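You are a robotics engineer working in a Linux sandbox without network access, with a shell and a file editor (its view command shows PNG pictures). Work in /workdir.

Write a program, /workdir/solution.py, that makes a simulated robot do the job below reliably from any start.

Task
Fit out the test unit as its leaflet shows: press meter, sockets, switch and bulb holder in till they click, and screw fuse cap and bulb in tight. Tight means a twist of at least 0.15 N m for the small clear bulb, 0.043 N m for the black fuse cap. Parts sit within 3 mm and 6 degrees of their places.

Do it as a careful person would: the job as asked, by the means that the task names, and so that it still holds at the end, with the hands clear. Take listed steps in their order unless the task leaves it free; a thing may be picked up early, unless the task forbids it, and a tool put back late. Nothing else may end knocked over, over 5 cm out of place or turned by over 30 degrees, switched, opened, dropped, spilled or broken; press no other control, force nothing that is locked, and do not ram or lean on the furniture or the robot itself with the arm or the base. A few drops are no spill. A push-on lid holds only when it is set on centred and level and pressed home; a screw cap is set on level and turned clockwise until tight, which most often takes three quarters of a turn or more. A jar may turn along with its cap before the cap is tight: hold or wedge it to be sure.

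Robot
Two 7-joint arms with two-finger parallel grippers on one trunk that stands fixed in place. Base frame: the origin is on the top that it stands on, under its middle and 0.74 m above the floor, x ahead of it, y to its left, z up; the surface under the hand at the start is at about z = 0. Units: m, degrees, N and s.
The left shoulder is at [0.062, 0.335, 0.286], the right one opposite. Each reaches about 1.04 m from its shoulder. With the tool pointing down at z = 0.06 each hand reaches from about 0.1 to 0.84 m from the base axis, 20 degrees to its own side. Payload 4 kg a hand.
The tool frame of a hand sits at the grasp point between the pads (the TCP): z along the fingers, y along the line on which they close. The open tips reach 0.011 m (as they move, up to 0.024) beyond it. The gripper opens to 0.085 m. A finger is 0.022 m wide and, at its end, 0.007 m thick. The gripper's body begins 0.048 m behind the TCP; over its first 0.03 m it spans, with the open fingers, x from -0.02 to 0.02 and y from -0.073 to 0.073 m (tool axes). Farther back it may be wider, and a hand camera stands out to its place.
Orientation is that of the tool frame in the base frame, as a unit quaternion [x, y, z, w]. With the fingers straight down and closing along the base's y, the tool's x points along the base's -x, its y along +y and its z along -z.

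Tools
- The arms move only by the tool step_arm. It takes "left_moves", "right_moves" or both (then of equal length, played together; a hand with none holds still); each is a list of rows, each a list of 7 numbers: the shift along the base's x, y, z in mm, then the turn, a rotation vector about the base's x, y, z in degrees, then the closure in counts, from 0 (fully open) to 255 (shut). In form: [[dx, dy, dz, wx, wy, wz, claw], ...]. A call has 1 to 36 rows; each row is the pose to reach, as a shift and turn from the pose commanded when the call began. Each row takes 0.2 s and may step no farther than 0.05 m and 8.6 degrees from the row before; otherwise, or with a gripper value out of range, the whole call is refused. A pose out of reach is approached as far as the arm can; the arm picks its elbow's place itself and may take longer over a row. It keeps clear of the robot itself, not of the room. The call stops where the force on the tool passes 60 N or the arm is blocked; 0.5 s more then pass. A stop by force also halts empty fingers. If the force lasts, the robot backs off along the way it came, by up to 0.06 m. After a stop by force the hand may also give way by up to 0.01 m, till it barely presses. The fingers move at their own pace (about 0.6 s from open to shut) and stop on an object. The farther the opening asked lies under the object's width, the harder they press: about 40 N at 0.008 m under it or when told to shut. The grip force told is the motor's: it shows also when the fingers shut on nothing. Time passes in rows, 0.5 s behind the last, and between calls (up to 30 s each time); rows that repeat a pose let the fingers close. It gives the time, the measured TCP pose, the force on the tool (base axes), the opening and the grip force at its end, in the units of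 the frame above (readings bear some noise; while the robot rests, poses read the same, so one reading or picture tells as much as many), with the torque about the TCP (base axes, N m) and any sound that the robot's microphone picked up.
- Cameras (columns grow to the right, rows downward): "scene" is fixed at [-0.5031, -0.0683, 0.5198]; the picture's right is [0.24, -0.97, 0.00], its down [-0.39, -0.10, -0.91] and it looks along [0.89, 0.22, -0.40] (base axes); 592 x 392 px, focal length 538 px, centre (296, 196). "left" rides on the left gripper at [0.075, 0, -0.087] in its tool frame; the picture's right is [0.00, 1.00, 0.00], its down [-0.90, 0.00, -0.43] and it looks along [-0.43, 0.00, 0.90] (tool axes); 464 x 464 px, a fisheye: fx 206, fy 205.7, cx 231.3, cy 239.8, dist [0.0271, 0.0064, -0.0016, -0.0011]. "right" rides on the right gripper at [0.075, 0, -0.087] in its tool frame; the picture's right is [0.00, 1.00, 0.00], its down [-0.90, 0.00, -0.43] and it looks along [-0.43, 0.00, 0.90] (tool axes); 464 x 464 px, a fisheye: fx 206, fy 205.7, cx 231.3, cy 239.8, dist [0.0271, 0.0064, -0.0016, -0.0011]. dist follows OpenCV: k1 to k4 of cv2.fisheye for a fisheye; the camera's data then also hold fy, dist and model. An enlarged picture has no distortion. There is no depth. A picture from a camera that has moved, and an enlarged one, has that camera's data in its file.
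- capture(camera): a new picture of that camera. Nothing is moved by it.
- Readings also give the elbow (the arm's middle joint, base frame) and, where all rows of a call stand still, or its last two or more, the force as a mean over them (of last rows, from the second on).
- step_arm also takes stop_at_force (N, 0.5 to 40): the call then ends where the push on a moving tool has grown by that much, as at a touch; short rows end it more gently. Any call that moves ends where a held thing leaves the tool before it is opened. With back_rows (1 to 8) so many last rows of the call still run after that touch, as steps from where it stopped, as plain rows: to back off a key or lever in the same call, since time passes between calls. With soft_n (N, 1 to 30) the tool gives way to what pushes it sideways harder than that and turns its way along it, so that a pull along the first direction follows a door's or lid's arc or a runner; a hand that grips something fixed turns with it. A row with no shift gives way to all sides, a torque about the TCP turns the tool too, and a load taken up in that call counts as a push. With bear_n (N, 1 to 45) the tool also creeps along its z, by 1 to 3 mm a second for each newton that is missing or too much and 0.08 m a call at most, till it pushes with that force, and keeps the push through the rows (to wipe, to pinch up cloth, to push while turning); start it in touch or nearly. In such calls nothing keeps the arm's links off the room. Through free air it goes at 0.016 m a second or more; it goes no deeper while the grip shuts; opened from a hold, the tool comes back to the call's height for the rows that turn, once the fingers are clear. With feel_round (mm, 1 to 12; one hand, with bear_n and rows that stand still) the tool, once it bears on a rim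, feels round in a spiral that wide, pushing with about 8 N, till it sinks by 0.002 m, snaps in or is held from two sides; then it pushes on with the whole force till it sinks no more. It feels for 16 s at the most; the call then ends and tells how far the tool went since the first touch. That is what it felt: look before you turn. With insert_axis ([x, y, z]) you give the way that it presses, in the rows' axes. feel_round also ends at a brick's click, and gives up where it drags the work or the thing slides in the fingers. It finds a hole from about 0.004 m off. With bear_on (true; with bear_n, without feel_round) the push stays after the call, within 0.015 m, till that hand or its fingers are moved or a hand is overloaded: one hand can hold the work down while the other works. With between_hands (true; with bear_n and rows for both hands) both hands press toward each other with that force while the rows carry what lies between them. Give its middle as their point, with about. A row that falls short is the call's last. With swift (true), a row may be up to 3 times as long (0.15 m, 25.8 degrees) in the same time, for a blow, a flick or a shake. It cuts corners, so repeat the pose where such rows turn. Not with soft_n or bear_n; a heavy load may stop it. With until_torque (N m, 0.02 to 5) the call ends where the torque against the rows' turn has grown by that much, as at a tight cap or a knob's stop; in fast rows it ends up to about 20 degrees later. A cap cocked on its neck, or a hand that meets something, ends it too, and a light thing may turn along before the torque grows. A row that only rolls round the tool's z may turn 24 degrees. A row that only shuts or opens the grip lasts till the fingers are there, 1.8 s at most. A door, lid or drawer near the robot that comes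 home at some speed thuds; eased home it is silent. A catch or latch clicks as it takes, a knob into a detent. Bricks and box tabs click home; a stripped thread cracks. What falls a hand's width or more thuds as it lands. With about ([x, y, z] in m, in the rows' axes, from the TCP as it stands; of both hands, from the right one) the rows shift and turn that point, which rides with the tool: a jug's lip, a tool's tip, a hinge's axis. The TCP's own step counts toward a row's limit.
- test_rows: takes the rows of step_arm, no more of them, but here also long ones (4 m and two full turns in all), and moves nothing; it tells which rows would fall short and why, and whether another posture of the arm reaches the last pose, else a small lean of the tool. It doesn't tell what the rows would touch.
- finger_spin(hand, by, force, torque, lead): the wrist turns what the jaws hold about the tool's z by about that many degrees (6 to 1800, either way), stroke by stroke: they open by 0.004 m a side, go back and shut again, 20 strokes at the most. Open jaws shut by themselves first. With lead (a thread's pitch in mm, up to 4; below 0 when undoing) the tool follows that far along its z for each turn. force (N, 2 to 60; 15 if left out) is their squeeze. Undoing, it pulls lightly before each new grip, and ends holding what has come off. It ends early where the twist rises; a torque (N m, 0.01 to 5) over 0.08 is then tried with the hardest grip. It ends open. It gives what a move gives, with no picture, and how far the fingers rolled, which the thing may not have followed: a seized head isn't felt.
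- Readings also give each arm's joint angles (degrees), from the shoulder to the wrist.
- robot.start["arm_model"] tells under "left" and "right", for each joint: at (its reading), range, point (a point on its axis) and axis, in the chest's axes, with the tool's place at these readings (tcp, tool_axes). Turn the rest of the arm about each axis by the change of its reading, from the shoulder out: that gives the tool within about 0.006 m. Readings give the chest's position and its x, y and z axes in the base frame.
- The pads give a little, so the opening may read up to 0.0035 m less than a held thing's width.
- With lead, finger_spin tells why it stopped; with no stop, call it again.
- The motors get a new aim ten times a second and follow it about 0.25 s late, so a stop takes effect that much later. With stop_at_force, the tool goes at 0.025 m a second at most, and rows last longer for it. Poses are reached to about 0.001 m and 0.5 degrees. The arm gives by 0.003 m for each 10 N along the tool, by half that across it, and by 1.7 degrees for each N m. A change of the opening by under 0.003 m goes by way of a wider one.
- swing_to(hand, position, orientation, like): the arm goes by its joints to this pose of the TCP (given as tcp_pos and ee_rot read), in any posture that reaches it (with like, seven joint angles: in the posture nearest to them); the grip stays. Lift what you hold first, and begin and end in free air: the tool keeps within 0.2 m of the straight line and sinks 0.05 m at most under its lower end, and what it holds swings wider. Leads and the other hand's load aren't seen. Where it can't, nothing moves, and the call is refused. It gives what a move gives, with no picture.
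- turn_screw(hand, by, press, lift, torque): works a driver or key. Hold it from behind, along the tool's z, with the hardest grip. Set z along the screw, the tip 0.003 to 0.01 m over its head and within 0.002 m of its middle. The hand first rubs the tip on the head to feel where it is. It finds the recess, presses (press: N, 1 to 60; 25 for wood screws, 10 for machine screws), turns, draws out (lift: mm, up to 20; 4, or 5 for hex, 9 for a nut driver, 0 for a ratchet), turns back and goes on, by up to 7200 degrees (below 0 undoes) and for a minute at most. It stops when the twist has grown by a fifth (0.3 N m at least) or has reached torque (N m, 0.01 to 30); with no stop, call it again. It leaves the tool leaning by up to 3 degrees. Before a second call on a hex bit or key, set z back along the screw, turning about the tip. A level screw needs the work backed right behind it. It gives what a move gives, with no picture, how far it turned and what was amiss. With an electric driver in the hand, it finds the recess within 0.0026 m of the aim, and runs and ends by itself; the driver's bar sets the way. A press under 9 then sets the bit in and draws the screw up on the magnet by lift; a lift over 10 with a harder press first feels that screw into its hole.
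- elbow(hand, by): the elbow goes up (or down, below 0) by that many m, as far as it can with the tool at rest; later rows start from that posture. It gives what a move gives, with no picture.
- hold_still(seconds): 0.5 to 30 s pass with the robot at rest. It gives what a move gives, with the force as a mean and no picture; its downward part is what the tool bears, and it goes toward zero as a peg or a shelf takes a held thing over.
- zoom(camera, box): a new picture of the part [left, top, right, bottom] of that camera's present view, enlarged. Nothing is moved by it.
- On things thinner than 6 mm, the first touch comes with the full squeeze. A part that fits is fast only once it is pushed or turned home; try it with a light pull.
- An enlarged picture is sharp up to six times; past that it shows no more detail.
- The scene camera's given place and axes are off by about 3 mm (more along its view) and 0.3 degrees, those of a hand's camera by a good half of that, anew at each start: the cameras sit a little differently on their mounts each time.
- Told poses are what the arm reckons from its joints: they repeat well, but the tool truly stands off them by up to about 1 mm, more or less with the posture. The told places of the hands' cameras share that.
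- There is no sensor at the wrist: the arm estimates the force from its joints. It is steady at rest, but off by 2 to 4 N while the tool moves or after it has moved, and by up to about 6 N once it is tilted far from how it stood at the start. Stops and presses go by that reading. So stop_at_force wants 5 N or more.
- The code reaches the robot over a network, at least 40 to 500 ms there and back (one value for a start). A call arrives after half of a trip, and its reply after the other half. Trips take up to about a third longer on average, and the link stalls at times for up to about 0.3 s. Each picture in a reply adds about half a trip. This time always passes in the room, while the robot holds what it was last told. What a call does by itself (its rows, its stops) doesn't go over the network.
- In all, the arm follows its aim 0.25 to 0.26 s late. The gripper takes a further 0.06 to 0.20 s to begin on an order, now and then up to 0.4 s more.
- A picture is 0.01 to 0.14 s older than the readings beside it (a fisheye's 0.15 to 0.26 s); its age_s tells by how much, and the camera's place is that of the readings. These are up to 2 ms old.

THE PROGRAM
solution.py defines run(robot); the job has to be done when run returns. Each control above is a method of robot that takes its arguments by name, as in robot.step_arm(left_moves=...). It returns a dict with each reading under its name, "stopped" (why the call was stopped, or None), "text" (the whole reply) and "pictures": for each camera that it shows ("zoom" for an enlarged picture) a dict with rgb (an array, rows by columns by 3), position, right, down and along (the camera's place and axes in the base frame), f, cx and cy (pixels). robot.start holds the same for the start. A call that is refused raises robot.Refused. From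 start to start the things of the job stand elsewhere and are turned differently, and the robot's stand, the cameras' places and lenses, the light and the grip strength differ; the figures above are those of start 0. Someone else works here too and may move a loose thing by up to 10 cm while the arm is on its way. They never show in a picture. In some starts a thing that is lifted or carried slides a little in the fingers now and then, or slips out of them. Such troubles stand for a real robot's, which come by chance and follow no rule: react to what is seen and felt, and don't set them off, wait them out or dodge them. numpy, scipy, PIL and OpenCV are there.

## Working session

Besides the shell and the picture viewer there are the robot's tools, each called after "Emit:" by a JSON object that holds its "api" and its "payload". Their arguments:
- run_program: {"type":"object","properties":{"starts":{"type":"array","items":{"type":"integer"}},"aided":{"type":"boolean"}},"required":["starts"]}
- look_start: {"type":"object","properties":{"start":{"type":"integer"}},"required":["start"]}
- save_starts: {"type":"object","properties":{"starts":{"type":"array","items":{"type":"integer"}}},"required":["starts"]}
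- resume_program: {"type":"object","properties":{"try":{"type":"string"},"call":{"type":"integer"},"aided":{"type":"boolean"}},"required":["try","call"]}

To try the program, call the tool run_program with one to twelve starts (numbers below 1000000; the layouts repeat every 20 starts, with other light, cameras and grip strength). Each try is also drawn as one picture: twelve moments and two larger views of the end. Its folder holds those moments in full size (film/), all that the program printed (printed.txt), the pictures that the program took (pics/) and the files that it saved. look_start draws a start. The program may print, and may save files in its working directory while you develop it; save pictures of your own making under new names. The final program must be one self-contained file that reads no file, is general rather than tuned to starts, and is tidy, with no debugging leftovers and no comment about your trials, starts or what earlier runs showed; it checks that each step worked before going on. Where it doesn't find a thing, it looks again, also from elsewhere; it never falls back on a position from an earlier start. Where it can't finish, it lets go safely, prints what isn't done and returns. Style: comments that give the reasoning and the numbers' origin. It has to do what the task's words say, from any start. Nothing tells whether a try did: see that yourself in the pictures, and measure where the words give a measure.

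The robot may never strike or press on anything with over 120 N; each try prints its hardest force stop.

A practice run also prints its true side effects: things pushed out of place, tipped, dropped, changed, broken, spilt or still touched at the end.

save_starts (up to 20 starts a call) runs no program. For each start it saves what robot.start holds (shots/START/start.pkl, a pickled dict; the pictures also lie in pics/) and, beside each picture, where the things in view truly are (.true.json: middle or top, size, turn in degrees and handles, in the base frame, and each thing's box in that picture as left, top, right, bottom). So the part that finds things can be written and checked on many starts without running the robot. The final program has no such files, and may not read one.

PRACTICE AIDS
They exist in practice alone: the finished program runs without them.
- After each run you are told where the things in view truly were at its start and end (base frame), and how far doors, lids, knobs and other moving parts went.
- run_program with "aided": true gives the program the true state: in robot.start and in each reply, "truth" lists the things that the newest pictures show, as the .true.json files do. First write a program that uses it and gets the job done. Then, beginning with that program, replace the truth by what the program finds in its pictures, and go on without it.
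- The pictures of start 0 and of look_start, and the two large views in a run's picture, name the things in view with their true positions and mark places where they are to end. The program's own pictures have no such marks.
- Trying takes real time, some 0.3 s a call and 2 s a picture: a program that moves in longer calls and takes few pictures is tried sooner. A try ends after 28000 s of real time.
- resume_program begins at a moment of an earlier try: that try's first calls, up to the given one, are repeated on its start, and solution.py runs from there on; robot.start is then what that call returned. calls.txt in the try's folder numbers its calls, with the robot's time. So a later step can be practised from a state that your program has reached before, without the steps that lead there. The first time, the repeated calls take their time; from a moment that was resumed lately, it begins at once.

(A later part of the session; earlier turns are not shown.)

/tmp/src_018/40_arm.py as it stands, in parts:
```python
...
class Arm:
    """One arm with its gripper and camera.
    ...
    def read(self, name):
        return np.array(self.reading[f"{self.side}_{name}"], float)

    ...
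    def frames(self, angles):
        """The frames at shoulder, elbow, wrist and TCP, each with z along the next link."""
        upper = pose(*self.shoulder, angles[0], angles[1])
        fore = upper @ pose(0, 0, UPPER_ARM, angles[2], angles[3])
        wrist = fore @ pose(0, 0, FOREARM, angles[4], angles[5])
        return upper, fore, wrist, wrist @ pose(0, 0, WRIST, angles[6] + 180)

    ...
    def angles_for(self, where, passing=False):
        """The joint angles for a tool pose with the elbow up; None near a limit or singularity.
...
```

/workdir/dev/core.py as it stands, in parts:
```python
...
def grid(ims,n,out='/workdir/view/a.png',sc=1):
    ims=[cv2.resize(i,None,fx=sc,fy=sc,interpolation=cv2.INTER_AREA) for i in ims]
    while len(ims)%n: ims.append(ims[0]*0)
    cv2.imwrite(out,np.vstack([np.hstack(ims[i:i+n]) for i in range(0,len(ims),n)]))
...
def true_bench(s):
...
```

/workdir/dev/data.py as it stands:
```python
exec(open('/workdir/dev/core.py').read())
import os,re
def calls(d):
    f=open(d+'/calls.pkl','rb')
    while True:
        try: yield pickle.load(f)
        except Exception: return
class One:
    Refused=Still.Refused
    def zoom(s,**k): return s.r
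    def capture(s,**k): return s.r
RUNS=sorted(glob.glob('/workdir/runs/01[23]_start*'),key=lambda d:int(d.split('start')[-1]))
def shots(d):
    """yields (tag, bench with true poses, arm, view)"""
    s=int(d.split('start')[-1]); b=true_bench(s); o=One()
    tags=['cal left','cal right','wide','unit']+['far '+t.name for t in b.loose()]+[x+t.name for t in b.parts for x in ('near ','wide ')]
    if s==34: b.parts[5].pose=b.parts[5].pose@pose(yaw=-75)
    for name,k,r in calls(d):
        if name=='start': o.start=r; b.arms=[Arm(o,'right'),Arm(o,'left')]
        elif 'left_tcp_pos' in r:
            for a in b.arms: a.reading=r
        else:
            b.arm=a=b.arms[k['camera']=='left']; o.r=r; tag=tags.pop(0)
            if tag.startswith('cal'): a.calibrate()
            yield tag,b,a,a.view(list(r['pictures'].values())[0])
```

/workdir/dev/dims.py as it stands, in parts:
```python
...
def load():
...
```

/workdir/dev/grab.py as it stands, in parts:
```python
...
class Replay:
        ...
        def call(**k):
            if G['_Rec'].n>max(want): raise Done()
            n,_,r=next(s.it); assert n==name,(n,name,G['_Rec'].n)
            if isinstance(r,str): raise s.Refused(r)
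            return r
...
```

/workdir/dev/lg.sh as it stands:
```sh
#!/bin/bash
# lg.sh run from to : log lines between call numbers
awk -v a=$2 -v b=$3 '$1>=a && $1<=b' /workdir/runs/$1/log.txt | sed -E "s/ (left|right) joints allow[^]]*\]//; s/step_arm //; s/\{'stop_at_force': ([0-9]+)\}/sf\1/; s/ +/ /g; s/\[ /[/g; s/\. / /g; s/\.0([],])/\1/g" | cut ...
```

Emit:
{"api": "run_program", "payload": {"starts": [81,82,84,87,91,93,95,96,97,98,89,83], "aided": true}}

```text
start 81: the program ran to its end; ended at 1073 s after 404 calls; force stops 0; side effects: none; picture: runs/018_start81/film.png
truly, at the start (base frame, m): panel meter middle [0.418, 0.176, 0.015], turned -50.0 degrees; black socket module middle [0.187, 0.228, 0.015], turned -9.0 degrees; white socket module middle [0.368, 0.24, 0.015], turned -18.0 degrees; red switch module middle [0.153, -0.06, 0.013], turned 171.0 degrees; black fuse cap middle [0.339, -0.02, 0.017], turned -57.0 degrees; white bulb holder middle [0.113, 0.007, 0.019], turned -10.0 degrees; small clear bulb middle [0.221, -0.162, 0.037], turned -170.0 degrees; test unit leaflet middle [0.471, -0.114, 0.133], turned -135.0 degrees; bulb stand middle [0.175, -0.136, 0.013], turned -135.0 degrees
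truly, at the end (base frame, m): panel meter middle [0.355, 0.081, 0.051], turned -135.0 degrees; black socket module middle [0.317, 0.139, 0.051], turned -135.0 degrees; white socket module middle [0.276, 0.098, 0.051], turned 45.0 degrees; red switch module middle [0.24, 0.062, 0.055], turned -134.0 degrees; black fuse cap middle [0.213, 0.035, 0.057], turned 168.0 degrees; white bulb holder middle [0.276, 0.004, 0.063], turned 46.0 degrees; small clear bulb middle [0.276, 0.004, 0.097], turned -156.0 degrees; test unit leaflet middle [0.471, -0.114, 0.133], turned -135.0 degrees
meter: let fall on purpose
black socket: it is no longer where it was seen
black socket: let fall on purpose
white socket: let fall on purpose
bulb holder: let fall on purpose
All parts are fitted.

start 82: the program ran to its end; ended at 955 s after 425 calls; force stops 0; side effects: none; picture: runs/018_start82/film.png
truly, at the start (base frame, m): panel meter middle [0.364, 0.392, 0.015], turned 126.0 degrees; black socket module middle [0.477, 0.311, 0.015], turned -85.0 degrees; white socket module middle [0.192, 0.144, 0.015], turned 174.0 degrees; red switch module middle [0.351, 0.039, 0.013], turned -52.0 degrees; black fuse cap middle [0.366, -0.08, 0.017], turned 45.0 degrees; white bulb holder middle [0.169, 0.079, 0.019], turned -174.0 degrees; small clear bulb middle [0.293, 0.0, 0.037], turned -173.0 degrees; test unit leaflet middle [0.614, 0.202, 0.133], turned -90.0 degrees; bulb stand middle [0.42, -0.023, 0.013], turned -90.0 degrees
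truly, at the end (base frame, m): panel meter middle [0.394, 0.258, 0.051], turned -90.0 degrees; black socket module middle [0.326, 0.272, 0.051], turned -90.0 degrees; white socket module middle [0.326, 0.214, 0.051], turned 90.0 degrees; red switch module middle [0.326, 0.164, 0.055], turned 89.0 degrees; black fuse cap middle [0.326, 0.125, 0.057], turned 18.0 degrees; white bulb holder middle [0.392, 0.148, 0.063], turned -180.0 degrees; small clear bulb middle [0.392, 0.148, 0.097], turned 168.0 degrees; bulb stand middle [0.42, -0.023, 0.013], turned -90.0 degrees; test unit leaflet middle [0.614, 0.202, 0.133], turned -90.0 degrees
meter: the hand was stopped on its way (stopped in row 17 (left hand): the held thing left the tool; the commanded pose is now the measured one)
switch: let fall on purpose
bulb holder: let fall on purpose
bulb: let fall on purpose
All parts are fitted.

start 84: the program ran to its end; ended at 839 s after 314 calls; force stops 0; side effects: none; picture: runs/018_start84/film.png
truly, at the start (base frame, m): panel meter middle [0.263, 0.221, 0.015], turned 125.0 degrees; black socket module middle [0.379, 0.346, 0.015], turned 56.0 degrees; white socket module middle [0.383, 0.186, 0.015], turned -157.0 degrees; red switch module middle [0.036, -0.157, 0.013], turned 96.0 degrees; black fuse cap middle [0.149, -0.082, 0.017], turned 125.0 degrees; white bulb holder middle [0.228, -0.126, 0.019], turned -103.0 degrees; small clear bulb middle [0.324, -0.061, 0.037], turned 12.0 degrees; test unit leaflet middle [0.435, -0.15, 0.133], turned -135.0 degrees; bulb stand middle [0.139, -0.172, 0.013], turned -135.0 degrees
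truly, at the end (base frame, m): panel meter middle [0.32, 0.045, 0.051], turned -135.0 degrees; black socket module middle [0.281, 0.103, 0.051], turned 45.0 degrees; white socket module middle [0.24, 0.062, 0.051], turned -135.0 degrees; red switch module middle [0.205, 0.027, 0.055], turned 44.0 degrees; black fuse cap middle [0.177, -0.001, 0.057], turned 92.0 degrees; white bulb holder middle [0.24, -0.031, 0.063], turned -45.0 degrees; small clear bulb middle [0.24, -0.031, 0.097], turned -11.0 degrees; test unit leaflet middle [0.435, -0.15, 0.133], turned -135.0 degrees
black socket: the hand was stopped on its way (stopped in row 6 (left hand): the held thing left the tool; the commanded pose is now the measured one)
fuse cap: let fall on purpose
All parts are fitted.

start 87: the program ran to its end; ended at 1393 s after 583 calls; force stops 0; side effects: none; picture: runs/018_start87/film.png
truly, at the start (base frame, m): panel meter middle [0.365, 0.388, 0.015], turned 100.0 degrees; black socket module middle [0.251, 0.253, 0.015], turned -27.0 degrees; white socket module middle [0.529, 0.404, 0.015], turned 172.0 degrees; red switch module middle [0.082, -0.027, 0.013], turned -166.0 degrees; black fuse cap middle [0.157, 0.069, 0.017], turned 138.0 degrees; white bulb holder middle [0.217, 0.024, 0.019], turned 161.0 degrees; small clear bulb middle [0.11, 0.135, 0.037], turned -137.0 degrees; test unit leaflet middle [0.466, 0.003, 0.133], turned -140.0 degrees; bulb stand middle [0.175, -0.066, 0.013], turned -135.0 degrees
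truly, at the end (base frame, m): panel meter middle [0.355, 0.151, 0.051], turned -135.0 degrees; black socket module middle [0.317, 0.209, 0.051], turned -135.0 degrees; white socket module middle [0.276, 0.168, 0.051], turned 45.0 degrees; red switch module middle [0.24, 0.133, 0.055], turned -135.0 degrees; black fuse cap middle [0.213, 0.105, 0.057], turned 76.0 degrees; white bulb holder middle [0.276, 0.075, 0.063], turned -135.0 degrees; small clear bulb middle [0.276, 0.075, 0.097], turned -161.0 degrees; test unit leaflet middle [0.466, 0.003, 0.133], turned -140.0 degrees; bulb stand middle [0.174, -0.066, 0.013], turned -135.0 degrees
meter: let fall on purpose
black socket: it is no longer where it was seen
fuse cap: let fall on purpose
bulb: let fall on purpose
bulb: it was not found
bulb: it was not found
All parts are fitted.

start 91: the program ran to its end; ended at 993 s after 428 calls; force stops 0; side effects: none; picture: runs/018_start91/film.png
truly, at the start (base frame, m): panel meter middle [0.212, 0.201, 0.015], turned -43.0 degrees; black socket module middle [0.374, 0.264, 0.015], turned -90.0 degrees; white socket module middle [0.458, 0.247, 0.015], turned -161.0 degrees; red switch module middle [0.373, -0.24, 0.013], turned -139.0 degrees; black fuse cap middle [0.399, -0.195, 0.017], turned 170.0 degrees; white bulb holder middle [0.184, 0.051, 0.019], turned 39.0 degrees; small clear bulb middle [0.24, -0.072, 0.037], turned 37.0 degrees; bulb stand middle [0.42, -0.123, 0.013], turned -90.0 degrees; test unit leaflet middle [0.614, 0.102, 0.133], turned -90.0 degrees
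truly, at the end (base frame, m): panel meter middle [0.394, 0.158, 0.051], turned -90.0 degrees; black socket module middle [0.326, 0.172, 0.051], turned -90.0 degrees; white socket module middle [0.326, 0.114, 0.051], turned 90.0 degrees; red switch module middle [0.326, 0.064, 0.055], turned -90.0 degrees; black fuse cap middle [0.326, 0.025, 0.057], turned -178.0 degrees; white bulb holder middle [0.392, 0.048, 0.063], turned 90.0 degrees; small clear bulb middle [0.392, 0.048, 0.097], turned 138.0 degrees; test unit leaflet middle [0.614, 0.102, 0.133], turned -90.0 degrees; bulb stand middle [0.42, -0.123, 0.013], turned -90.0 degrees
black socket: it is no longer where it was seen
black socket: let fall on purpose
black socket: it has slid in the fingers
fuse cap: let fall on purpose
bulb: let fall on purpose
bulb: it can't be made out in the hand
All parts are fitted.

start 93: the program ran to its end; ended at 1263 s after 498 calls; force stops 0; side effects: none; picture: runs/018_start93/film.png
truly, at the start (base frame, m): panel meter middle [0.249, 0.239, 0.015], turned -23.0 degrees; black socket module middle [0.72, 0.259, 0.015], turned 151.0 degrees; white socket module middle [0.487, 0.303, 0.015], turned 100.0 degrees; red switch module middle [0.18, 0.093, 0.013], turned 35.0 degrees; black fuse cap middle [0.226, 0.049, 0.017], turned -119.0 degrees; white bulb holder middle [0.165, 0.163, 0.019], turned -117.0 degrees; small clear bulb middle [0.344, -0.012, 0.037], turned 168.0 degrees; test unit leaflet middle [0.537, -0.03, 0.133], turned -134.0 degrees; bulb stand middle [0.245, -0.066, 0.013], turned -135.0 degrees
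truly, at the end (base frame, m): panel meter middle [0.426, 0.151, 0.051], turned -135.0 degrees; black socket module middle [0.387, 0.209, 0.051], turned -135.0 degrees; white socket module middle [0.346, 0.168, 0.051], turned 45.0 degrees; red switch module middle [0.311, 0.133, 0.055], turned -136.0 degrees; black fuse cap middle [0.284, 0.105, 0.057], turned -58.0 degrees; white bulb holder middle [0.346, 0.075, 0.063], turned -45.0 degrees; small clear bulb middle [0.346, 0.075, 0.097], turned -177.0 degrees; test unit leaflet middle [0.537, -0.03, 0.133], turned -134.0 degrees; bulb stand middle [0.245, -0.066, 0.013], turned -135.0 degrees
meter: let fall on purpose
black socket: let fall on purpose
switch: let fall on purpose
switch: it has slid in the fingers
bulb holder: let fall on purpose
All parts are fitted.

start 95: the program ran to its end; ended at 497 s after 214 calls; force stops 0; side effects: none; picture: runs/018_start95/film.png
truly, at the start (base frame, m): panel meter middle [0.539, 0.172, 0.015], turned 26.0 degrees; black socket module middle [0.26, 0.303, 0.015], turned 12.0 degrees; white socket module middle [0.317, -0.056, 0.015], turned 74.0 degrees; red switch module middle [0.186, -0.295, 0.013], turned 11.0 degrees; black fuse cap middle [0.243, -0.091, 0.017], turned 147.0 degrees; white bulb holder middle [0.122, 0.082, 0.019], turned -45.0 degrees; small clear bulb middle [0.078, -0.106, 0.037], turned 99.0 degrees; test unit leaflet middle [0.465, -0.106, 0.133], turned -136.0 degrees; bulb stand middle [0.175, -0.136, 0.013], turned -135.0 degrees
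truly, at the end (base frame, m): panel meter middle [0.355, 0.081, 0.051], turned -135.0 degrees; black socket module middle [0.317, 0.139, 0.051], turned 45.0 degrees; white socket module middle [0.276, 0.098, 0.051], turned -135.0 degrees; red switch module middle [0.24, 0.062, 0.055], turned 46.0 degrees; black fuse cap middle [0.243, -0.091, 0.017], turned 147.0 degrees; white bulb holder middle [0.122, 0.082, 0.019], turned -45.0 degrees; small clear bulb middle [0.078, -0.106, 0.037], turned 99.0 degrees; test unit leaflet middle [0.465, -0.106, 0.133], turned -136.0 degrees; bulb stand middle [0.175, -0.136, 0.013], turned -135.0 degrees
switch: the fingers didn't close on it
switch: let fall on purpose
fuse cap: the hand was stopped on its way (None)
fuse cap: the hand was stopped on its way (None)
fuse cap: the hand was stopped on its way (stopped in row 2 (right hand): the arm was blocked (upper arm on something outside); the commanded pose is now the measured one)
fuse cap: the hand was stopped on its way (None)
fuse cap: the hand was stopped on its way (None)
fuse cap: the hand was stopped on its way (None)
fuse cap: the hand was stopped on its way (stopped in row 2 (right hand): the arm was blocked (upper arm on something outside); the commanded pose is now the measured one)
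fuse cap: the hand was stopped on its way (None)
fuse cap: the hand was stopped on its way (None)
fuse cap: the hand was stopped on its way (None)
fuse cap: the hand was stopped on its way (None)
fuse cap: the hand was stopped on its way (None)
Stopping: the fuse cap could not be fitted
The hand stays where it is: the hand was stopped on its way (None)
Not fitted: fuse cap, bulb holder, bulb

start 96: the program ran to its end; ended at 1339 s after 524 calls; force stops 0; side effects: none; picture: runs/018_start96/film.png
truly, at the start (base frame, m): panel meter middle [0.491, 0.274, 0.015], turned -150.0 degrees; black socket module middle [0.59, 0.336, 0.015], turned -33.0 degrees; white socket module middle [0.278, 0.243, 0.015], turned 64.0 degrees; red switch module middle [0.11, 0.165, 0.013], turned 152.0 degrees; black fuse cap middle [0.085, -0.069, 0.017], turned -69.0 degrees; white bulb holder middle [0.216, 0.193, 0.019], turned -13.0 degrees; small clear bulb middle [0.157, -0.002, 0.037], turned 40.0 degrees; test unit leaflet middle [0.562, -0.007, 0.133], turned -132.0 degrees; bulb stand middle [0.21, -0.101, 0.013], turned -135.0 degrees
truly, at the end (base frame, m): panel meter middle [0.39, 0.116, 0.051], turned -135.0 degrees; black socket module middle [0.352, 0.174, 0.051], turned -135.0 degrees; white socket module middle [0.311, 0.133, 0.051], turned 45.0 degrees; red switch module middle [0.276, 0.098, 0.055], turned 44.0 degrees; black fuse cap middle [0.248, 0.07, 0.057], turned 177.0 degrees; white bulb holder middle [0.311, 0.04, 0.063], turned -45.0 degrees; small clear bulb middle [0.311, 0.04, 0.097], turned -53.0 degrees; test unit leaflet middle [0.562, -0.007, 0.133], turned -132.0 degrees; bulb stand middle [0.211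, -0.098, 0.013], turned -135.0 degrees
meter: let fall on purpose
white socket: it is no longer where it was seen
switch: let fall on purpose
fuse cap: let fall on purpose
fuse cap: it didn't go into its hole
fuse cap: it has slid in the fingers
bulb: let fall on purpose
All parts are fitted.

start 97: the program ran to its end; ended at 737 s after 331 calls; force stops 0; side effects: none; picture: runs/018_start97/film.png
truly, at the start (base frame, m): panel meter middle [0.286, -0.107, 0.015], turned 51.0 degrees; black socket module middle [0.416, 0.201, 0.015], turned 80.0 degrees; white socket module middle [0.353, 0.318, 0.015], turned 60.0 degrees; red switch module middle [0.408, 0.058, 0.013], turned -136.0 degrees; black fuse cap middle [0.108, 0.047, 0.017], turned -9.0 degrees; white bulb holder middle [0.282, 0.203, 0.019], turned -41.0 degrees; small clear bulb middle [0.187, -0.206, 0.037], turned -139.0 degrees; test unit leaflet middle [0.435, -0.15, 0.133], turned -135.0 degrees; bulb stand middle [0.139, -0.172, 0.013], turned -135.0 degrees
truly, at the end (base frame, m): panel meter middle [0.32, 0.045, 0.051], turned -135.0 degrees; black socket module middle [0.281, 0.103, 0.051], turned 45.0 degrees; white socket module middle [0.24, 0.062, 0.051], turned 45.0 degrees; red switch module middle [0.205, 0.027, 0.055], turned -135.0 degrees; black fuse cap middle [0.177, -0.001, 0.057], turned 21.0 degrees; white bulb holder middle [0.24, -0.031, 0.063], turned -45.0 degrees; small clear bulb middle [0.24, -0.031, 0.097], turned -124.0 degrees; test unit leaflet middle [0.435, -0.15, 0.133], turned -135.0 degrees
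meter: let fall on purpose
black socket: let fall on purpose
black socket: it has slid in the fingers
bulb holder: it has slid in the fingers
All parts are fitted.

start 98: the program ran to its end; ended at 1202 s after 480 calls; force stops 0; side effects: none; picture: runs/018_start98/film.png
truly, at the start (base frame, m): panel meter middle [0.476, 0.443, 0.015], turned 113.0 degrees; black socket module middle [0.407, 0.363, 0.015], turned -140.0 degrees; white socket module middle [0.301, 0.322, 0.015], turned -51.0 degrees; red switch module middle [0.045, 0.097, 0.013], turned -98.0 degrees; black fuse cap middle [0.202, 0.227, 0.017], turned 85.0 degrees; white bulb holder middle [0.109, 0.126, 0.019], turned -172.0 degrees; small clear bulb middle [0.379, 0.079, 0.037], turned -30.0 degrees; test unit leaflet middle [0.501, 0.003, 0.133], turned -135.0 degrees; bulb stand middle [0.21, -0.03, 0.013], turned -135.0 degrees
truly, at the end (base frame, m): panel meter middle [0.39, 0.187, 0.051], turned -135.0 degrees; black socket module middle [0.352, 0.245, 0.051], turned -135.0 degrees; white socket module middle [0.311, 0.204, 0.051], turned -135.0 degrees; red switch module middle [0.276, 0.168, 0.055], turned -136.0 degrees; black fuse cap middle [0.248, 0.141, 0.057], turned -179.0 degrees; white bulb holder middle [0.311, 0.11, 0.063], turned 135.0 degrees; small clear bulb middle [0.311, 0.11, 0.097], turned -164.0 degrees; test unit leaflet middle [0.501, 0.003, 0.133], turned -135.0 degrees; bulb stand middle [0.209, -0.03, 0.013], turned -134.0 degrees
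fuse cap: let fall on purpose
bulb holder: let fall on purpose
bulb: let fall on purpose
All parts are fitted.

start 89: the program ran to its end; ended at 591 s after 230 calls; force stops 0; side effects: none; picture: runs/018_start89/film.png
truly, at the start (base frame, m): panel meter middle [0.405, 0.268, 0.015], turned 73.0 degrees; black socket module middle [0.534, 0.318, 0.015], turned -111.0 degrees; white socket module middle [0.49, 0.213, 0.015], turned -173.0 degrees; red switch module middle [0.249, 0.281, 0.013], turned 136.0 degrees; black fuse cap middle [0.126, 0.062, 0.017], turned -94.0 degrees; white bulb holder middle [0.159, 0.011, 0.019], turned -137.0 degrees; small clear bulb middle [0.158, -0.202, 0.037], turned 120.0 degrees; test unit leaflet middle [0.474, -0.09, 0.133], turned -131.0 degrees; bulb stand middle [0.21, -0.101, 0.013], turned -135.0 degrees
truly, at the end (base frame, m): panel meter middle [0.39, 0.116, 0.051], turned -135.0 degrees; black socket module middle [0.352, 0.174, 0.051], turned -135.0 degrees; white socket module middle [0.311, 0.133, 0.051], turned -135.0 degrees; red switch module middle [0.276, 0.098, 0.055], turned 45.0 degrees; black fuse cap middle [0.248, 0.07, 0.057], turned -123.0 degrees; white bulb holder middle [0.311, 0.04, 0.063], turned 134.0 degrees; small clear bulb middle [0.311, 0.04, 0.097], turned 108.0 degrees; test unit leaflet middle [0.474, -0.09, 0.133], turned -131.0 degrees; bulb stand middle [0.21, -0.101, 0.013], turned -135.0 degrees
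All parts are fitted.

start 83: the program ran to its end; ended at 1548 s after 570 calls; force stops 0; side effects: none; picture: runs/018_start83/film.png
truly, at the start (base frame, m): panel meter middle [0.424, 0.505, 0.015], turned -103.0 degrees; black socket module middle [0.511, 0.266, 0.015], turned 56.0 degrees; white socket module middle [0.599, 0.332, 0.015], turned -113.0 degrees; red switch module middle [0.077, 0.07, 0.013], turned 110.0 degrees; black fuse cap middle [0.272, 0.031, 0.017], turned 95.0 degrees; white bulb holder middle [0.097, 0.202, 0.019], turned -85.0 degrees; small clear bulb middle [0.125, 0.125, 0.037], turned -70.0 degrees; test unit leaflet middle [0.506, 0.016, 0.133], turned -134.0 degrees; bulb stand middle [0.21, -0.03, 0.013], turned -135.0 degrees
truly, at the end (base frame, m): panel meter middle [0.39, 0.187, 0.051], turned -135.0 degrees; black socket module middle [0.352, 0.245, 0.051], turned 45.0 degrees; white socket module middle [0.311, 0.204, 0.051], turned -135.0 degrees; red switch module middle [0.276, 0.168, 0.055], turned 45.0 degrees; black fuse cap middle [0.248, 0.141, 0.057], turned 174.0 degrees; white bulb holder middle [0.311, 0.11, 0.063], turned 45.0 degrees; small clear bulb middle [0.311, 0.11, 0.097], turned -85.0 degrees; test unit leaflet middle [0.506, 0.016, 0.133], turned -134.0 degrees; bulb stand middle [0.21, -0.03, 0.013], turned -135.0 degrees
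meter: let fall on purpose
black socket: let fall on purpose
white socket: let fall on purpose
switch: let fall on purpose
switch: it is no longer where it was seen
switch: it is no longer where it was seen
bulb holder: let fall on purpose
bulb holder: the fingers didn't close on it
bulb holder: the fingers didn't close on it
All parts are fitted.
```

```bash
cd /workdir; grep "MOVE\|SETBACK" runs/018_start95/log.txt | cut -c1-170 | head -12; n=$(grep "stopped on its way" runs/018_start95/log.txt | head -1 | cut -d' ' -f1); dev/lg.sh 018_start95 $((n-12)) $((n+8)) 330
```

```text
21 t50 MOVE meter right -> unit [354.1, 81.3, 39.9, -134.7, -0.0, 0.1] grasp 0.0 w 55/66 src 1.6 tgt 2.0 [-0.0, 0.0, 42.3, 90.0, 0.1, -0.0]
43 t88 MOVE black socket right -> unit [318.9, 138.6, 41.0, 45.3, -0.1, -0.1] grasp 0.0 w 39/50 src 1.3 tgt 1.1 [0.0, 0.0, 44.8, 0.0, 0.0, -0.0]
65 t122 MOVE white socket right -> unit [276.5, 98.9, 39.9, -134.8, 0.0, 0.0] grasp 0.0 w 35/46 src 3.6 tgt 1.6 [0.0, 0.0, 45.4, -90.0, -0.1, 0.0]
87 t162 MOVE switch right -> table [465.0, 185.0, 0.0, 60.0, 0.0, 0.0] grasp 2.7 w 19/30 src 2.5 tgt 1.3 [0.0, 13.9, 35.2, 90.0, 40.0, -0.0]
95 t182 SETBACK the fingers didn't close on it
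130 t295 MOVE switch left -> unit [239.9, 59.8, 46.7, -134.7, -0.0, -0.5] grasp 0.0 w 19/30 src 1.0 tgt 1.6 [-0.0, -0.0, 40.3, 90.0, -0.0, -0.0]
142 t323 SETBACK let fall on purpose
153 t337 MOVE switch left -> unit [238.8, 62.6, 46.0, 45.0, -0.1, 0.0] grasp 0.0 w 19/30 src 1.1 tgt 1.7 [-0.0, -0.0, 40.3, -90.0, 0.0, -0.0]
202 t480 SETBACK the hand was stopped on its way (None)
203 t482 SETBACK the hand was stopped on its way (None)
204 t484 SETBACK the hand was stopped on its way (stopped in row 2 (right hand): the arm was blocked (upper arm on something outside); the commanded pose is now the measu
205 t485 SETBACK the hand was stopped on its way (None)
190 t433  elbow r {'by': 0.11468909465123375} [-212.5 -165.9 162.4] F [-0.9 1.6 1.2] w 30.0 0.0 q [135 14 -16 121 6 45 105] right hand out of reach, approached as far as the arm can: row 1
191 t433 rec 2 [-357 -129 9.] bulb holder 0.46 [-374 -139 0 57 -0 0.] true[496 221 -1.] tilt 0
191 t433 look at [-355 -131 9.]
192 t450  r 22 [-170.2 -192 136.4] F [-1.9 1.6 1.1] w 30.0 0.0 q [156 11 8 132 -3 37 -48]
193 t451  r 6 [-160.3 -197.4 109.7] F [1.4 1.5 -0.2] w 30.0 0.0 q [154 14 6 137 -4 30 -84]
194 t451 rec 3 [-357 -129 9.] bulb holder 0.50 [-375 -137 -0 46 -0 0.] true[497 219 -1.] tilt 0
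196 t451 rec 1 [-302 -170 15.] bulb holder 0.49 [-324 -185 0 45 0 0.] true[446 267 -1.] tilt 0
197 t451 rec 1 [-219 -307 15.] bulb 0.48 [-212 -267 -0 0 0 -0.] true[290 161 0.] tilt 0
197 t451 scan puzzles [('bulb holder', 0.49, [-324, -185, 20]), ('bulb', 0.48, [-212, -267, 37])] missing ['fuse cap']
197 t451 look at [300 -47 10.]
198 t474  r 19 [321.2 -152.7 247.5] F [3.2 1 0.6] w 30.0 0.0 q [143 -20 93 114 22 66 -39]
199 t476  elbow r {'by': 0.04469497089519427} [320.9 -152.5 247.4] F [2.8 0.7 -1.6] w 30.0 0.2 q [147 -12 105 115 13 63 -27] right hand out of reach, approached as far as the arm can: row 1
201 t476 rec 1 [238 -89 15.] fuse cap 0.83 [243 -91 -0 -0 0 0.] true[-0 -0 0.] tilt 0
201 t476 scan puzzles [] missing []
201 t476 look at [243 -91 14.]
202 t480  r 12 [249.6 -51.6 198.7] F [-0.3 2.7 1.1] w 30.0 0.1 q [176 -35 95 117 39 65 -70] right hand out of reach, approached as far as the arm can: row 5 (row 5: joint 1 at its end (1 is at the shoul
202 t480 SETBACK the hand was stopped on its way (None)
202 t480 look at [243 -91 14.]
203 t482  r 11 [286.9 -46 186.2] F [-0.5 1.5 3.2] w 30.0 0.1 q [176 -44 92 114 48 71 -59] right hand out of reach, approached as far as the arm can: row 3 (row 3: joint 1 at its end (1 is at the shoul the right upper arm leant on something, up to 18 N
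203 t482 SETBACK the hand was stopped on its way (None)
203 t482 look at [243 -91 14.]
204 t484  r 22 [288.3 -44.6 192.1] F [-0.3 0.2 1.5] w 30.0 0.0 q [176 -44 91 114 49 72 -59] right hand out of reach, approached as far as the arm can: row 1 (row 1: joint 1 at its end (1 is at the shoul the right upper arm leant on something, up to 68 N hardest press of base, trunk or arm so far: 67 N stops so far: 1 stopped in 
204 t484 SETBACK the hand was stopped on its way (stopped in row 2 (right hand): the arm was blocked (upper arm on something outside); the commanded pose is now the measured one)
204 t484 look at [243 -91 14.]
205 t485  r 6 [306.1 -30.3 230.1] F [-0.5 3 -0.2] w 30.0 0.0 q [175 -43 90 106 45 78 -52] right hand out of reach, approached as far as the arm can: row 2 (row 2: joint 1 at its end (1 is at the shoul the right upper arm leant on something, up to 16 N hardest press of base, trunk or arm so far: 67 N stops so far: 1
205 t485 SETBACK the hand was stopped on its way (None)
205 t485 look at [243 -91 14.]
206 t486  r 15 [315.2 -30.9 221.9] F [0.8 1.7 2 ] w 30.0 0.1 q [175 -42 93 106 44 75 -63] right hand out of reach, approached as far as the arm can: row 3 (row 3: joint 1 at its end (1 is at the shoul hardest press of base, trunk or arm so far: 67 N stops so far: 1
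206 t486 SETBACK the hand was stopped on its way (None)
206 t486 look at [243 -91 14.]
207 t487  r 9 [314.4 -30.8 221.2] F [1 0 2.3] w 30.0 0.1 q [175 -44 91 106 46 77 -65] right hand out of reach, approached as far as the arm can: row 1 (row 1: joint 1 at its end (1 is at the shoul hardest press of base, trunk or arm so far: 67 N stops so far: 1
207 t487 SETBACK the hand was stopped on its way (None)
207 t487 look at [243 -91 14.]
208 t489  r 11 [323.5 -29.3 224.2] F [1 0.9 1.3] w 30.0 0.0 q [176 -40 95 106 45 74 -58] the right upper arm leant on something, up to 59 N hardest press of base, trunk or arm so far: 67 N stops so far: 2 stopped in row 2 (right hand): the arm was blocked (upper arm on something outside); the commanded pose is now
208 t489 SETBACK the hand was stopped on its way (stopped in row 2 (right hand): the arm was blocked (upper arm on something outside); the commanded pose is now the measured one)
208 t489 look at [243 -91 14.]
209 t491  r 4 [328.2 -23.9 242.8] F [-1 1.5 -0.3] w 30.0 0.1 q [175 -43 89 103 47 80 -57] right hand out of reach, approached as far as the arm can: row 1 (row 1: joint 1 at its end (1 is at the shoul hardest press of base, trunk or arm so far: 67 N stops so far: 2
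209 t491 SETBACK the hand was stopped on its way (None)
209 t491 look at [243 -91 14.]
210 t492  r 22 [320.6 -21.4 238.7] F [-0.5 -0.9 -0.9] w 30.0 0.2 q [175 -43 89 104 46 79 -51] right hand out of reach, approached as far as the arm can: row 2 (row 2: joint 1 at its end (1 is at the shoul hardest press of base, trunk or arm so far: 67 N stops so far: 2
210 t492 SETBACK the hand was stopped on its way (None)
210 t492 look at [243 -91 14.]
```

```bash
cd /workdir; dev/lg.sh 018_start95 84 130 170 | grep -v "^[0-9]* t[0-9]*  [lr] 2 "; echo ...; dev/lg.sh 018_start95 168 190 150
```

```text
84 t162  r 20 [227.7 -98.1 118 ] F [1.7 1.4 2.6] w 46.0 0.0 q [73 16 23 132 -10 34 -42]
85 t162 rec 1 [188 -295 14.] switch 0.78 [189 -294 0 12 -0 0.] true[-3 -1 -1.] tilt 0
86 t162 refine switch True 0.62 [-0.4 0.3 -0 0 0 -0.4] true[-2 -1 -1.] tilt 0
87 t162 scan puzzles [] missing []
87 t162 MOVE switch right -> table [465, 185, 0, 60, 0, 0] grasp 2.7 w 19/30 src 2.5 tgt 1.3 [0, 13.9, 35.2, 90, 40, -0]
89 t175  r 22 [185.6 -279.8 80 ] F [0.4 0.8 2.9] w 30.0 0.0 q [76 35 8 142 25 41 9]
90 t175 refine switch True 0.63 [2.4 -3.2 -2.4 -0 0 0.4] true[5 63 1.] tilt 0
91 t178  r 10 sf7 [187.4 -283.1 33.1] F [-0.9 1.2 4.1] w 30.0 0.1 q [78 45 10 143 28 30 5]
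92 t178 refine switch True 0.51 [0.2 2.6 0.1 0 -0.1 2.7] true[8 78 1.] tilt 0
93 t180  r 1 sf7 [186.8 -280.2 33.2] F [-1.6 0.2 2.5] w 30.0 0.2 q [80 46 11 143 30 29 3]
94 t180 refine switch True 0.48 [0.1 -0.2 -0.6 -0 0.1 0.2] true[8 78 2.] tilt 0
95 t182 SETBACK the fingers didn't close on it
97 t185  r 5 [186.9 -280.7 80.9] F [0 1.1 0.7] w 30.0 0.1 q [78 34 8 143 27 40 8]
97 t185 look at [187 -280 20.]
98 t189  r 16 [348.6 13.7 329.7] F [1.4 -0.1 1 ] w 30.0 0.1 q [62 19 18 79 -6 83 6]
99 t192  swing_to r [218.8 -140.5 877.1] F [3.7 0.2 0.9] w 30.0 0.0 q [49 -12 1 21 -1 106 0]
100 t196  swing_to l [426.9 73 330.3] F [0.1 1.3 -2.2] w 85.2 0.1 q [33 19 -2 79 1 82 0]
101 t199  l 12 [240.4 -192.1 256.8] F [-0.8 0.3 -0.9] w 85.2 0.1 q [67 36 -7 65 4 79 -34]
103 t199 rec 1 [190 -133 41.] bulb holder 0.36 [212 -117 48 40 86 180.] true[-75 211 -28.] tilt 0
104 t199 rec 1 [322 27 71.] switch 0.36 [239 -66 62 46 79 -0.] true[-49 -160 -52.] tilt 0
104 t199 scan puzzles [('bulb holder', 0.36, [197, -129, 47]), ('switch', 0.36, [248, -56, 65])] missing ['switch']
104 t199 look at [250 -53 66.]
105 t209  l 10 [442 11.6 165.9] F [0.5 0.8 -1.4] w 85.2 0.0 q [33 34 -11 88 7 59 15]
106 t209 rec 1 [248 -56 65.] fuse cap 0.34 [218 -92 -0 0 -0 0.] true[25 0 0.] tilt 0
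106 t209 look at [250 -53 66.]
107 t214  l 6 [355.6 119.1 166.2] F [1.3 1.6 -1.9] w 85.2 0.0 q [34 18 -2 114 1 48 -16]
108 t214 rec 2 [248 -56 65.] switch 0.31 [228 -93 10 -46 0 79.] true[-19 -114 1.] tilt 0
108 t214 look at [250 -53 66.]
109 t222  l 14 [56.8 12.6 166.8] F [1.5 0.3 -0.9] w 85.2 0.0 q [62 16 -35 121 13 47 16]
110 t222 rec 3 [248 -56 65.] switch 0.31 [228 -92 10 -45 0 79.] true[-19 -114 0.] tilt 0
112 t222 rec 1 [165 -125 41.] stand 0.27 [174 -136 -0 -135 -0 0.] true[1 -0 0.] tilt 0
113 t222 rec 1 [-57 197 15.] switch 0.00 [-10 210 -0 90 0 0.] true[209 -426 -1.] tilt 0
113 t222 scan puzzles [] missing ['switch']
113 t222 look at [240 240 10.]
114 t249  l 14 [428.3 73.2 330.8] F [0.4 1.3 -2 ] w 85.2 0.0 q [32 19 -4 79 1 82 -1]
115 t253  swing_to l [305.9 351.8 876 ] F [-0.1 0.1 -0.9] w 85.2 0.2 q [-4 -12 0 23 1 104 0]
116 t256  swing_to r [348.4 13 330.8] F [0.1 1.6 1.9] w 30.0 0.1 q [49 19 -1 79 0 82 0]
117 t258  r 6 [295.5 149.3 246.4] F [0.1 1.3 0.8] w 30.0 0.1 q [63 34 -2 71 1 76 -24]
118 t258 scan puzzles [] missing ['switch']
118 t258 look at [193 -133 46.]
119 t262  r 9 [96.4 43.1 146.8] F [1.6 3.4 2.8] w 30.0 0.1 q [80 22 -6 113 3 46 -47]
120 t262 rec 1 [197 -129 47.] switch 0.71 [194 -176 26 6 -0 0.] true[5 -40 -26.] tilt 0
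120 t262 look at [193 -133 46.]
121 t267  r 6 [232.6 64.4 147.1] F [0 1.9 2.1] w 30.0 0.0 q [71 27 7 103 -5 50 -62]
122 t267 rec 2 [197 -129 47.] fuse cap 0.32 [213 -166 34 81 90 -176.] true[33 91 -17.] tilt 0
122 t267 look at [193 -133 46.]
123 t273  r 6 [349.3 -7.8 147.3] F [-0.2 2.7 3.6] w 30.0 0.1 q [61 28 18 103 -12 51 -77]
124 t273 rec 3 [197 -129 47.] switch 0.47 [219 -199 24 -63 -36 119.] true[-11 -8 -6.] tilt 0
126 t273 rec 1 [198 -218 15.] switch 0.83 [202 -215 0 -2 -0 0.] true[-3 -1 -1.] tilt 0
126 t273 scan puzzles [] missing []
126 t273 look at [202 -215 17.]
127 t295  r 4 [305.4 -44.3 118.8] F [1.4 1.3 2 ] w 30.0 0.0 q [59 25 13 116 -8 41 -61]
128 t295 rec 1 [202 -215 14.] switch 0.81 [201 -214 0 178 0 -0.] true[-2 -2 -1.] tilt 0
129 t295 refine switch True 0.64 [-0 -0.2 -0.2 -0 0 0.5] true[-2 -1 -1.] tilt 0
130 t295 scan puzzles [] missing []
130 t295 MOVE switch left -> unit [239.9, 59.8, 46.7, -134.7, -0, -0.5] grasp 0.0 w 19/30 src 1.0 tgt 1.6 [-0, -0, 40.3, 90, -0, -0]
...
168 t362 refine unit True 0.88 [0.2 0.2 -0.4 0 -0.1 -0 ] 
169 t362 refine switch True 1.00 [0.2 -0.3 1.3 0.1 0.1 0.8] true[0 -1 -2.] tilt 0
169 t362 look at [243 -91 14.]
170 t366  l 12 [38.8 -95.1 114.5] F [1.1 0.2 -0.7] w 30.0 0.0 q [76 32 -23 106 17 46 -8]
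171 t366 rec 1 [243 -91 17.] fuse cap 0.28 [292 -44 9 -120 90 44.] true[-32 -43 8.] tilt 0
173 t366 rec 1 [167 -123 41.] fuse cap 0.05 [128 -141 34 58 90 13.] true[103 38 -17.] tilt 0
174 t366 rec 1 [169 -72 15.] fuse cap 0.24 [226 -17 9 -30 90 12.] true[5 -63 8.] tilt 0
175 t366 rec 1 [77 24 15.] fuse cap 0.00 [103 13 0 0 0 0.] true[140 -104 0.] tilt 0
176 t366 rec 1 [246 -130 15.] fuse cap 0.03 [270 -164 -0 0 0 0.] true[-27 73 0.] tilt 0
176 t366 scan puzzles [] missing ['fuse cap']
176 t366 look at [160 180 10.]
177 t383  l 17 [427.5 73.5 329.9] F [-0.1 0.7 -1 ] w 30.0 0.1 q [32 19 -4 79 1 82 -1]
178 t386  swing_to l [306.3 352 876.4] F [1.2 1.3 0.3] w 30.0 0.0 q [-4 -12 0 21 1 106 0]
179 t389  swing_to r [348.6 13.3 330.4] F [-1.3 2.8 -0.2] w 30.0 0.0 q [49 19 -1 79 1 82 0]
180 t392  r 11 [62.1 147.4 246.6] F [0.4 3.2 1.8] w 30.0 0.1 q [77 27 -20 84 10 70 2]
182 t392 rec 1 [-294 -159 15.] fuse cap 0.39 [-345 -140 9 -52 90 171.] true[600 38 8.] tilt 0
182 t392 scan puzzles [('fuse cap', 0.39, [-357, -129, 9])] missing ['fuse cap']
182 t392 look at [445 141 10.]
183 t399  r 10 [343.3 143 247.4] F [-0.2 1.4 1.7] w 30.0 0.1 q [53 36 -11 67 6 78 17]
184 t399 scan puzzles [] missing ['fuse cap']
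184 t399 look at [-355 -131 9.]
185 t407  r 22 [293.9 -9.1 210.9] F [1.6 1 2.4] w 30.0 0.1 q [64 18 13 104 -5 58 -77]
186 t412  r 18 [-161.7 -197.4 109.3] F [-0.5 2.3 0.8] w 30.0 0.1 q [125 17 -28 136 16 30 -107]
187 t412 rec 1 [-357 -129 9.] bulb holder 0.47 [-360 -150 0 46 -0 -0.] true[482 232 -1.] tilt 0
187 t412 look at [-355 -131 9.]
188 t428  r 22 [-201.9 -173.1 155.2] F [-0.5 2.4 1.3] w 30.0 0.0 q [96 31 -73 123 38 54 24]
189 t430  r 6 [-212.7 -165.8 162.5] F [-0.1 2 0.9] w 30.0 0.2 q [94 42 -84 120 47 64 58]
190 t433  elbow r {'by': 0.11468909465123375} [-212.5 -165.9 162.4] F [-0.9 1.6 1.2] w 30.0 0.0 q [135 14 -16 121 6 45 105] right hand out of reach, a
```

```bash
cd /workdir; export OMP_NUM_THREADS=1 OPENBLAS_NUM_THREADS=1; cat > dev/postures.py <<'EOF'
exec(open('/workdir/dev/data.py').read())
out=[]
for d in sorted(sum((glob.glob(f'/workdir/runs/{r}_*') for r in sys.argv[1:]),[])):
    for n,(name,k,r) in enumerate(calls(d)):
        if name=='start': o=One(); o.start=r; A={s:Arm(o,s) for s in ('left','right')}; continue
        if isinstance(r,str) or 'left_tcp_pos' not in r: continue
        h=k.get('hand') or ('left' if 'left_moves' in k else 'right'); a=A[h]; q0,P0=a.angles,a.pose
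        for x in A.values(): x.reading=r
        out.append((d[-11:],n,name,h,q0,P0,k,a.angles,a.pose))
pickle.dump(out,open('/tmp/postures.pkl','wb'))
EOF
python dev/postures.py 015 017 018; cat > /tmp/d.py <<'EOF'
exec(open('/workdir/dev/core.py').read())
b=true_bench(0); A={a.side:a for a in b.arms}
D=pickle.load(open('/tmp/postures.pkl','rb')); print(len(D))
def off(a,q,P):
    p=a.angles_for(P,True)
    return -1 if p is None else round(norm(a.frames(p)[1][:3,3]-a.frames(q)[1][:3,3]))
for i,(d,n,name,h,q0,P0,k,q,P) in enumerate(D):
    if name=='elbow': print(d,n,h[0],D[i-1][4].round(),'->',q0.round(),off(A[h],q0,P0),'->',q.round(),off(A[h],q,P))
EOF
python /tmp/d.py | sed -E 's/\. / /g; s/\.\]/]/g; s/ +/ /g' > /tmp/o.txt; wc -l /tmp/o.txt; awk 'NR%3==0' /tmp/o.txt | cut -c1-150 | head -50
```

```text
236 /tmp/o.txt
015_start42 185 r [ 11 45 20 77 -16 61 -7] -> [ 4 58 57 81 -29 67 -94] 187 -> [ 29 45 6 83 15 64 -127] 18
015_start42 225 r [ 36 36 -20 67 12 79 -62] -> [ 49 42 -33 59 21 84 1] 72 -> [ 46 41 -27 59 17 83 3] 58
015_start42 258 l [ -9 37 -40 100 29 53 -28] -> [-48 56 -46 69 40 71 -13] 134 -> [-67 47 -2 70 2 63 10] 7
015_start46 151 l [-31 32 -26 103 18 49 35] -> [-41 21 -36 134 24 31 37] 75 -> [-52 18 -20 134 13 29 48] 39
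015_start47 140 l [-32 -22 -88 121 -24 62 47] -> [-29 -23 -94 119 -26 62 49] 154 -> [ -19 -12 -115 119 -13 57 33] 73
015_start47 193 l [-66 16 1 124 -0 39 -85] -> [-56 38 -26 83 18 62 5] 72 -> [-64 36 -13 84 9 61 12] 34
015_start47 298 l [-72 38 -7 85 6 57 -60] -> [-32 28 -41 120 28 41 49] 103 -> [-49 23 -17 121 10 37 66] 38
015_start53 49 r [49 19 1 79 -1 82 1] -> [ 60 54 25 68 -22 64 -72] 70 -> [ 70 51 4 68 -3 61 -84] 10
015_start56 103 r [57 36 6 93 -4 51 4] -> [ 67 43 28 93 -25 50 -46] 89 -> [ 78 40 10 93 -9 47 -61] 30
015_start56 156 r [ 68 29 -5 102 3 48 1] -> [100 24 -36 135 -2 23 82] 80 -> [ 98 23 -34 135 -5 23 85] 73
015_start56 185 r [ 61 34 29 100 -20 51 30] -> [ 64 40 27 104 -26 42 30] 85 -> [ 73 37 13 105 -13 40 18] 41
015_start56 301 r [ 50 24 6 115 -3 41 18] -> [ 37 48 47 107 -21 37 -69] 165 -> [ 53 39 20 108 14 36 -100] 63
017_start29 107 l [30 47 -5 70 4 64 25] -> [-36 48 44 97 -1 46 -93] 142 -> [ -22 43 20 97 22 49 -113] 62
017_start29 156 l [-64 22 23 124 -14 36 -31] -> [-51 29 35 115 -24 43 -42] 87 -> [-47 28 29 114 -20 42 -46] 71
017_start45 89 r [64 58 -2 45 2 77 22] -> [ 27 56 34 63 -19 73 -115] 92 -> [ 41 51 1 64 8 72 -132] 2
017_start45 131 r [ 58 53 -1 57 1 70 -62] -> [ 83 36 -26 104 21 44 32] 72 -> [ 82 35 -24 104 20 44 34] 67
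017_start48 47 l [ 24 26 15 123 -12 32 49] -> [-40 22 36 122 -20 42 -81] 73 -> [-38 22 34 122 -18 41 -82] 69
017_start56 57 l [-22 32 1 97 -0 51 19] -> [-14 44 26 86 -22 55 -39] 75 -> [-11 44 20 86 -17 54 -42] 58
017_start56 251 l [-79 25 -27 87 12 70 -8] -> [-69 36 -56 82 30 78 94] 141 -> [-96 26 -8 83 4 72 116] 17
017_start56 285 l [-65 43 13 54 -9 85 45] -> [-67 39 41 65 -25 84 -51] 91 -> [-60 37 26 64 -15 82 -57] 56
017_start56 314 l [ 0 18 46 101 -14 67 50] -> [-21 55 47 37 -36 97 -55] 77 -> [-21 54 46 38 -36 96 -55] 76
017_start56 425 l [-80 20 66 102 -19 70 -46] -> [-87 12 70 110 -12 66 -52] 75 -> [-85 12 67 110 -12 66 -53] 70
017_start56 450 r [ 52 -9 37 108 5 79 -88] -> [ 96 18 66 108 -18 66 -51] 109 -> [117 11 37 108 -7 63 -64] 42
017_start56 513 l [-74 27 20 82 -9 73 -34] -> [-20 47 40 53 -28 89 -50] 84 -> [-16 45 27 52 -19 86 -54] 56
017_start56 560 l [-53 11 -26 112 6 58 66] -> [-76 38 -35 78 22 72 88] 90 -> [-90 34 -9 79 6 68 100] 22
017_start56 640 l [-41 7 64 113 -7 64 32] -> [ -6 22 68 104 -21 70 48] 120 -> [ 7 16 47 103 -12 66 38] 69
017_start56 696 l [-42 35 -5 93 4 52 -29] -> [-67 39 -31 96 24 52 12] 93 -> [-81 35 -9 97 6 48 27] 25
017_start56 722 l [-31 -10 41 126 7 62 -6] -> [-15 13 60 109 -12 65 29] 70 -> [-14 12 57 109 -11 65 28] 66
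017_start56 785 l [-34 28 -35 113 22 46 54] -> [-27 33 -46 112 31 49 89] 128 -> [-52 25 -10 113 6 43 114] 24
017_start56 863 l [-57 25 -33 90 14 70 81] -> [-85 42 -37 62 24 83 83] 87 -> [-96 38 -11 63 7 80 94] 26
017_start59 30 r [80 38 -3 96 2 46 51] -> [ 39 40 25 89 -19 56 -64] 73 -> [ 47 38 12 89 -9 54 -73] 35
017_start62 37 l [-43 23 41 122 -22 43 -78] -> [-43 23 41 122 -22 43 -78] 85 -> [-39 22 35 122 -19 42 -81] 72
017_start62 160 l [-47 36 -26 70 15 77 -11] -> [-64 25 -41 91 17 70 -8] 87 -> [-78 21 -20 92 8 68 1] 38
017_start62 183 l [ 0 -18 42 130 13 64 -20] -> [ 43 26 74 102 -26 72 23] 146 -> [ 59 17 45 102 -13 67 8] 69
017_start62 237 l [ 6 36 27 68 -16 79 -29] -> [ 30 14 62 117 -15 57 -61] 78 -> [ 31 13 60 117 -14 57 -62] 74
017_start62 277 l [ 18 19 35 97 -12 68 15] -> [ 44 22 72 114 -24 62 -53] 129 -> [ 56 15 52 114 -14 58 -65] 73
017_start62 346 l [-29 -13 -56 130 -12 57 102] -> [ -21 -21 -104 116 -23 61 105] 128 -> [ -6 -12 -128 116 -12 56 92] 60
017_start62 367 l [-76 37 -41 81 25 72 74] -> [-78 40 -42 78 27 73 79] 110 -> [-95 34 -10 79 6 68 95] 24
017_start62 425 l [-29 22 -46 93 17 72 60] -> [-78 46 -47 69 33 78 57] 124 -> [-94 39 -12 70 8 72 74] 30
017_start62 468 l [ 40 18 45 105 -15 62 10] -> [ 67 39 61 87 -35 74 -29] 157 -> [ 83 31 29 86 -16 67 -45] 68
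017_start62 500 l [-86 47 99 109 -46 83 -1] -> [-123 35 100 118 -37 73 32] 237 -> [-78 7 24 116 -4 57 -12] 20
017_start62 585 l [-24 -15 28 136 8 57 -70] -> [-32 -28 114 108 29 63 -70] 155 -> [-53 -18 148 107 11 58 -51] 63
017_start62 657 l [-54 -15 149 101 9 65 -28] -> [-72 45 101 101 -44 90 -66] 278 -> [ -36 14 24 100 -6 68 -110] 33
017_start62 723 l [-43 24 -42 101 18 62 9] -> [-63 32 -45 91 24 67 7] 113 -> [-79 26 -18 92 9 63 21] 41
017_start72 148 l [-34 19 -2 79 0 82 -0] -> [-60 39 -36 77 13 68 72] 92 -> [-73 35 -11 78 -4 67 84] 26
018_start81 91 r [ 59 28 24 81 -12 74 -17] -> [ 64 38 31 94 -23 55 -37] 90 -> [ 78 34 8 94 -5 52 -52] 21
018_start81 175 l [-54 21 35 118 -17 45 14] -> [-44 33 33 106 -24 47 22] 88 -> [-40 32 28 106 -20 46 18] 72
018_start82 43 l [ 12 34 21 102 -15 47 60] -> [ 15 26 33 121 -22 39 42] 76 -> [ 16 26 31 121 -21 39 41] 72
018_start82 75 r [ -4 38 -18 87 13 57 -26] -> [ -25 45 25 96 18 47 -109] 81 -> [ -15 42 9 97 32 51 -121] 27
018_start82 358 l [-35 54 -14 57 12 71 32] -> [-17 46 -40 98 11 42 75] 133 -> [-40 38 -3 99 -27 45 108] 10
```

```bash
cd /workdir; export OMP_NUM_THREADS=1 OPENBLAS_NUM_THREADS=1; cat > dev/pics.py <<'EOF'
# pics.py run call... : the pictures of these calls side by side
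exec(open('/workdir/dev/data.py').read())
want=[int(a) for a in sys.argv[2:]]; ims=[]
for n,(name,k,r) in enumerate(calls('/workdir/runs/'+sys.argv[1])):
    if n in want: ims.append(np.ascontiguousarray(list(r['pictures'].values())[0]['rgb'][...,::-1]).astype(np.uint8))
    if n>=max(want): break
grid(ims,4,sc=.7)
EOF
python dev/pics.py 018_start95 86 90 102 103 112 171 172 181
```

```text
(no output)
```

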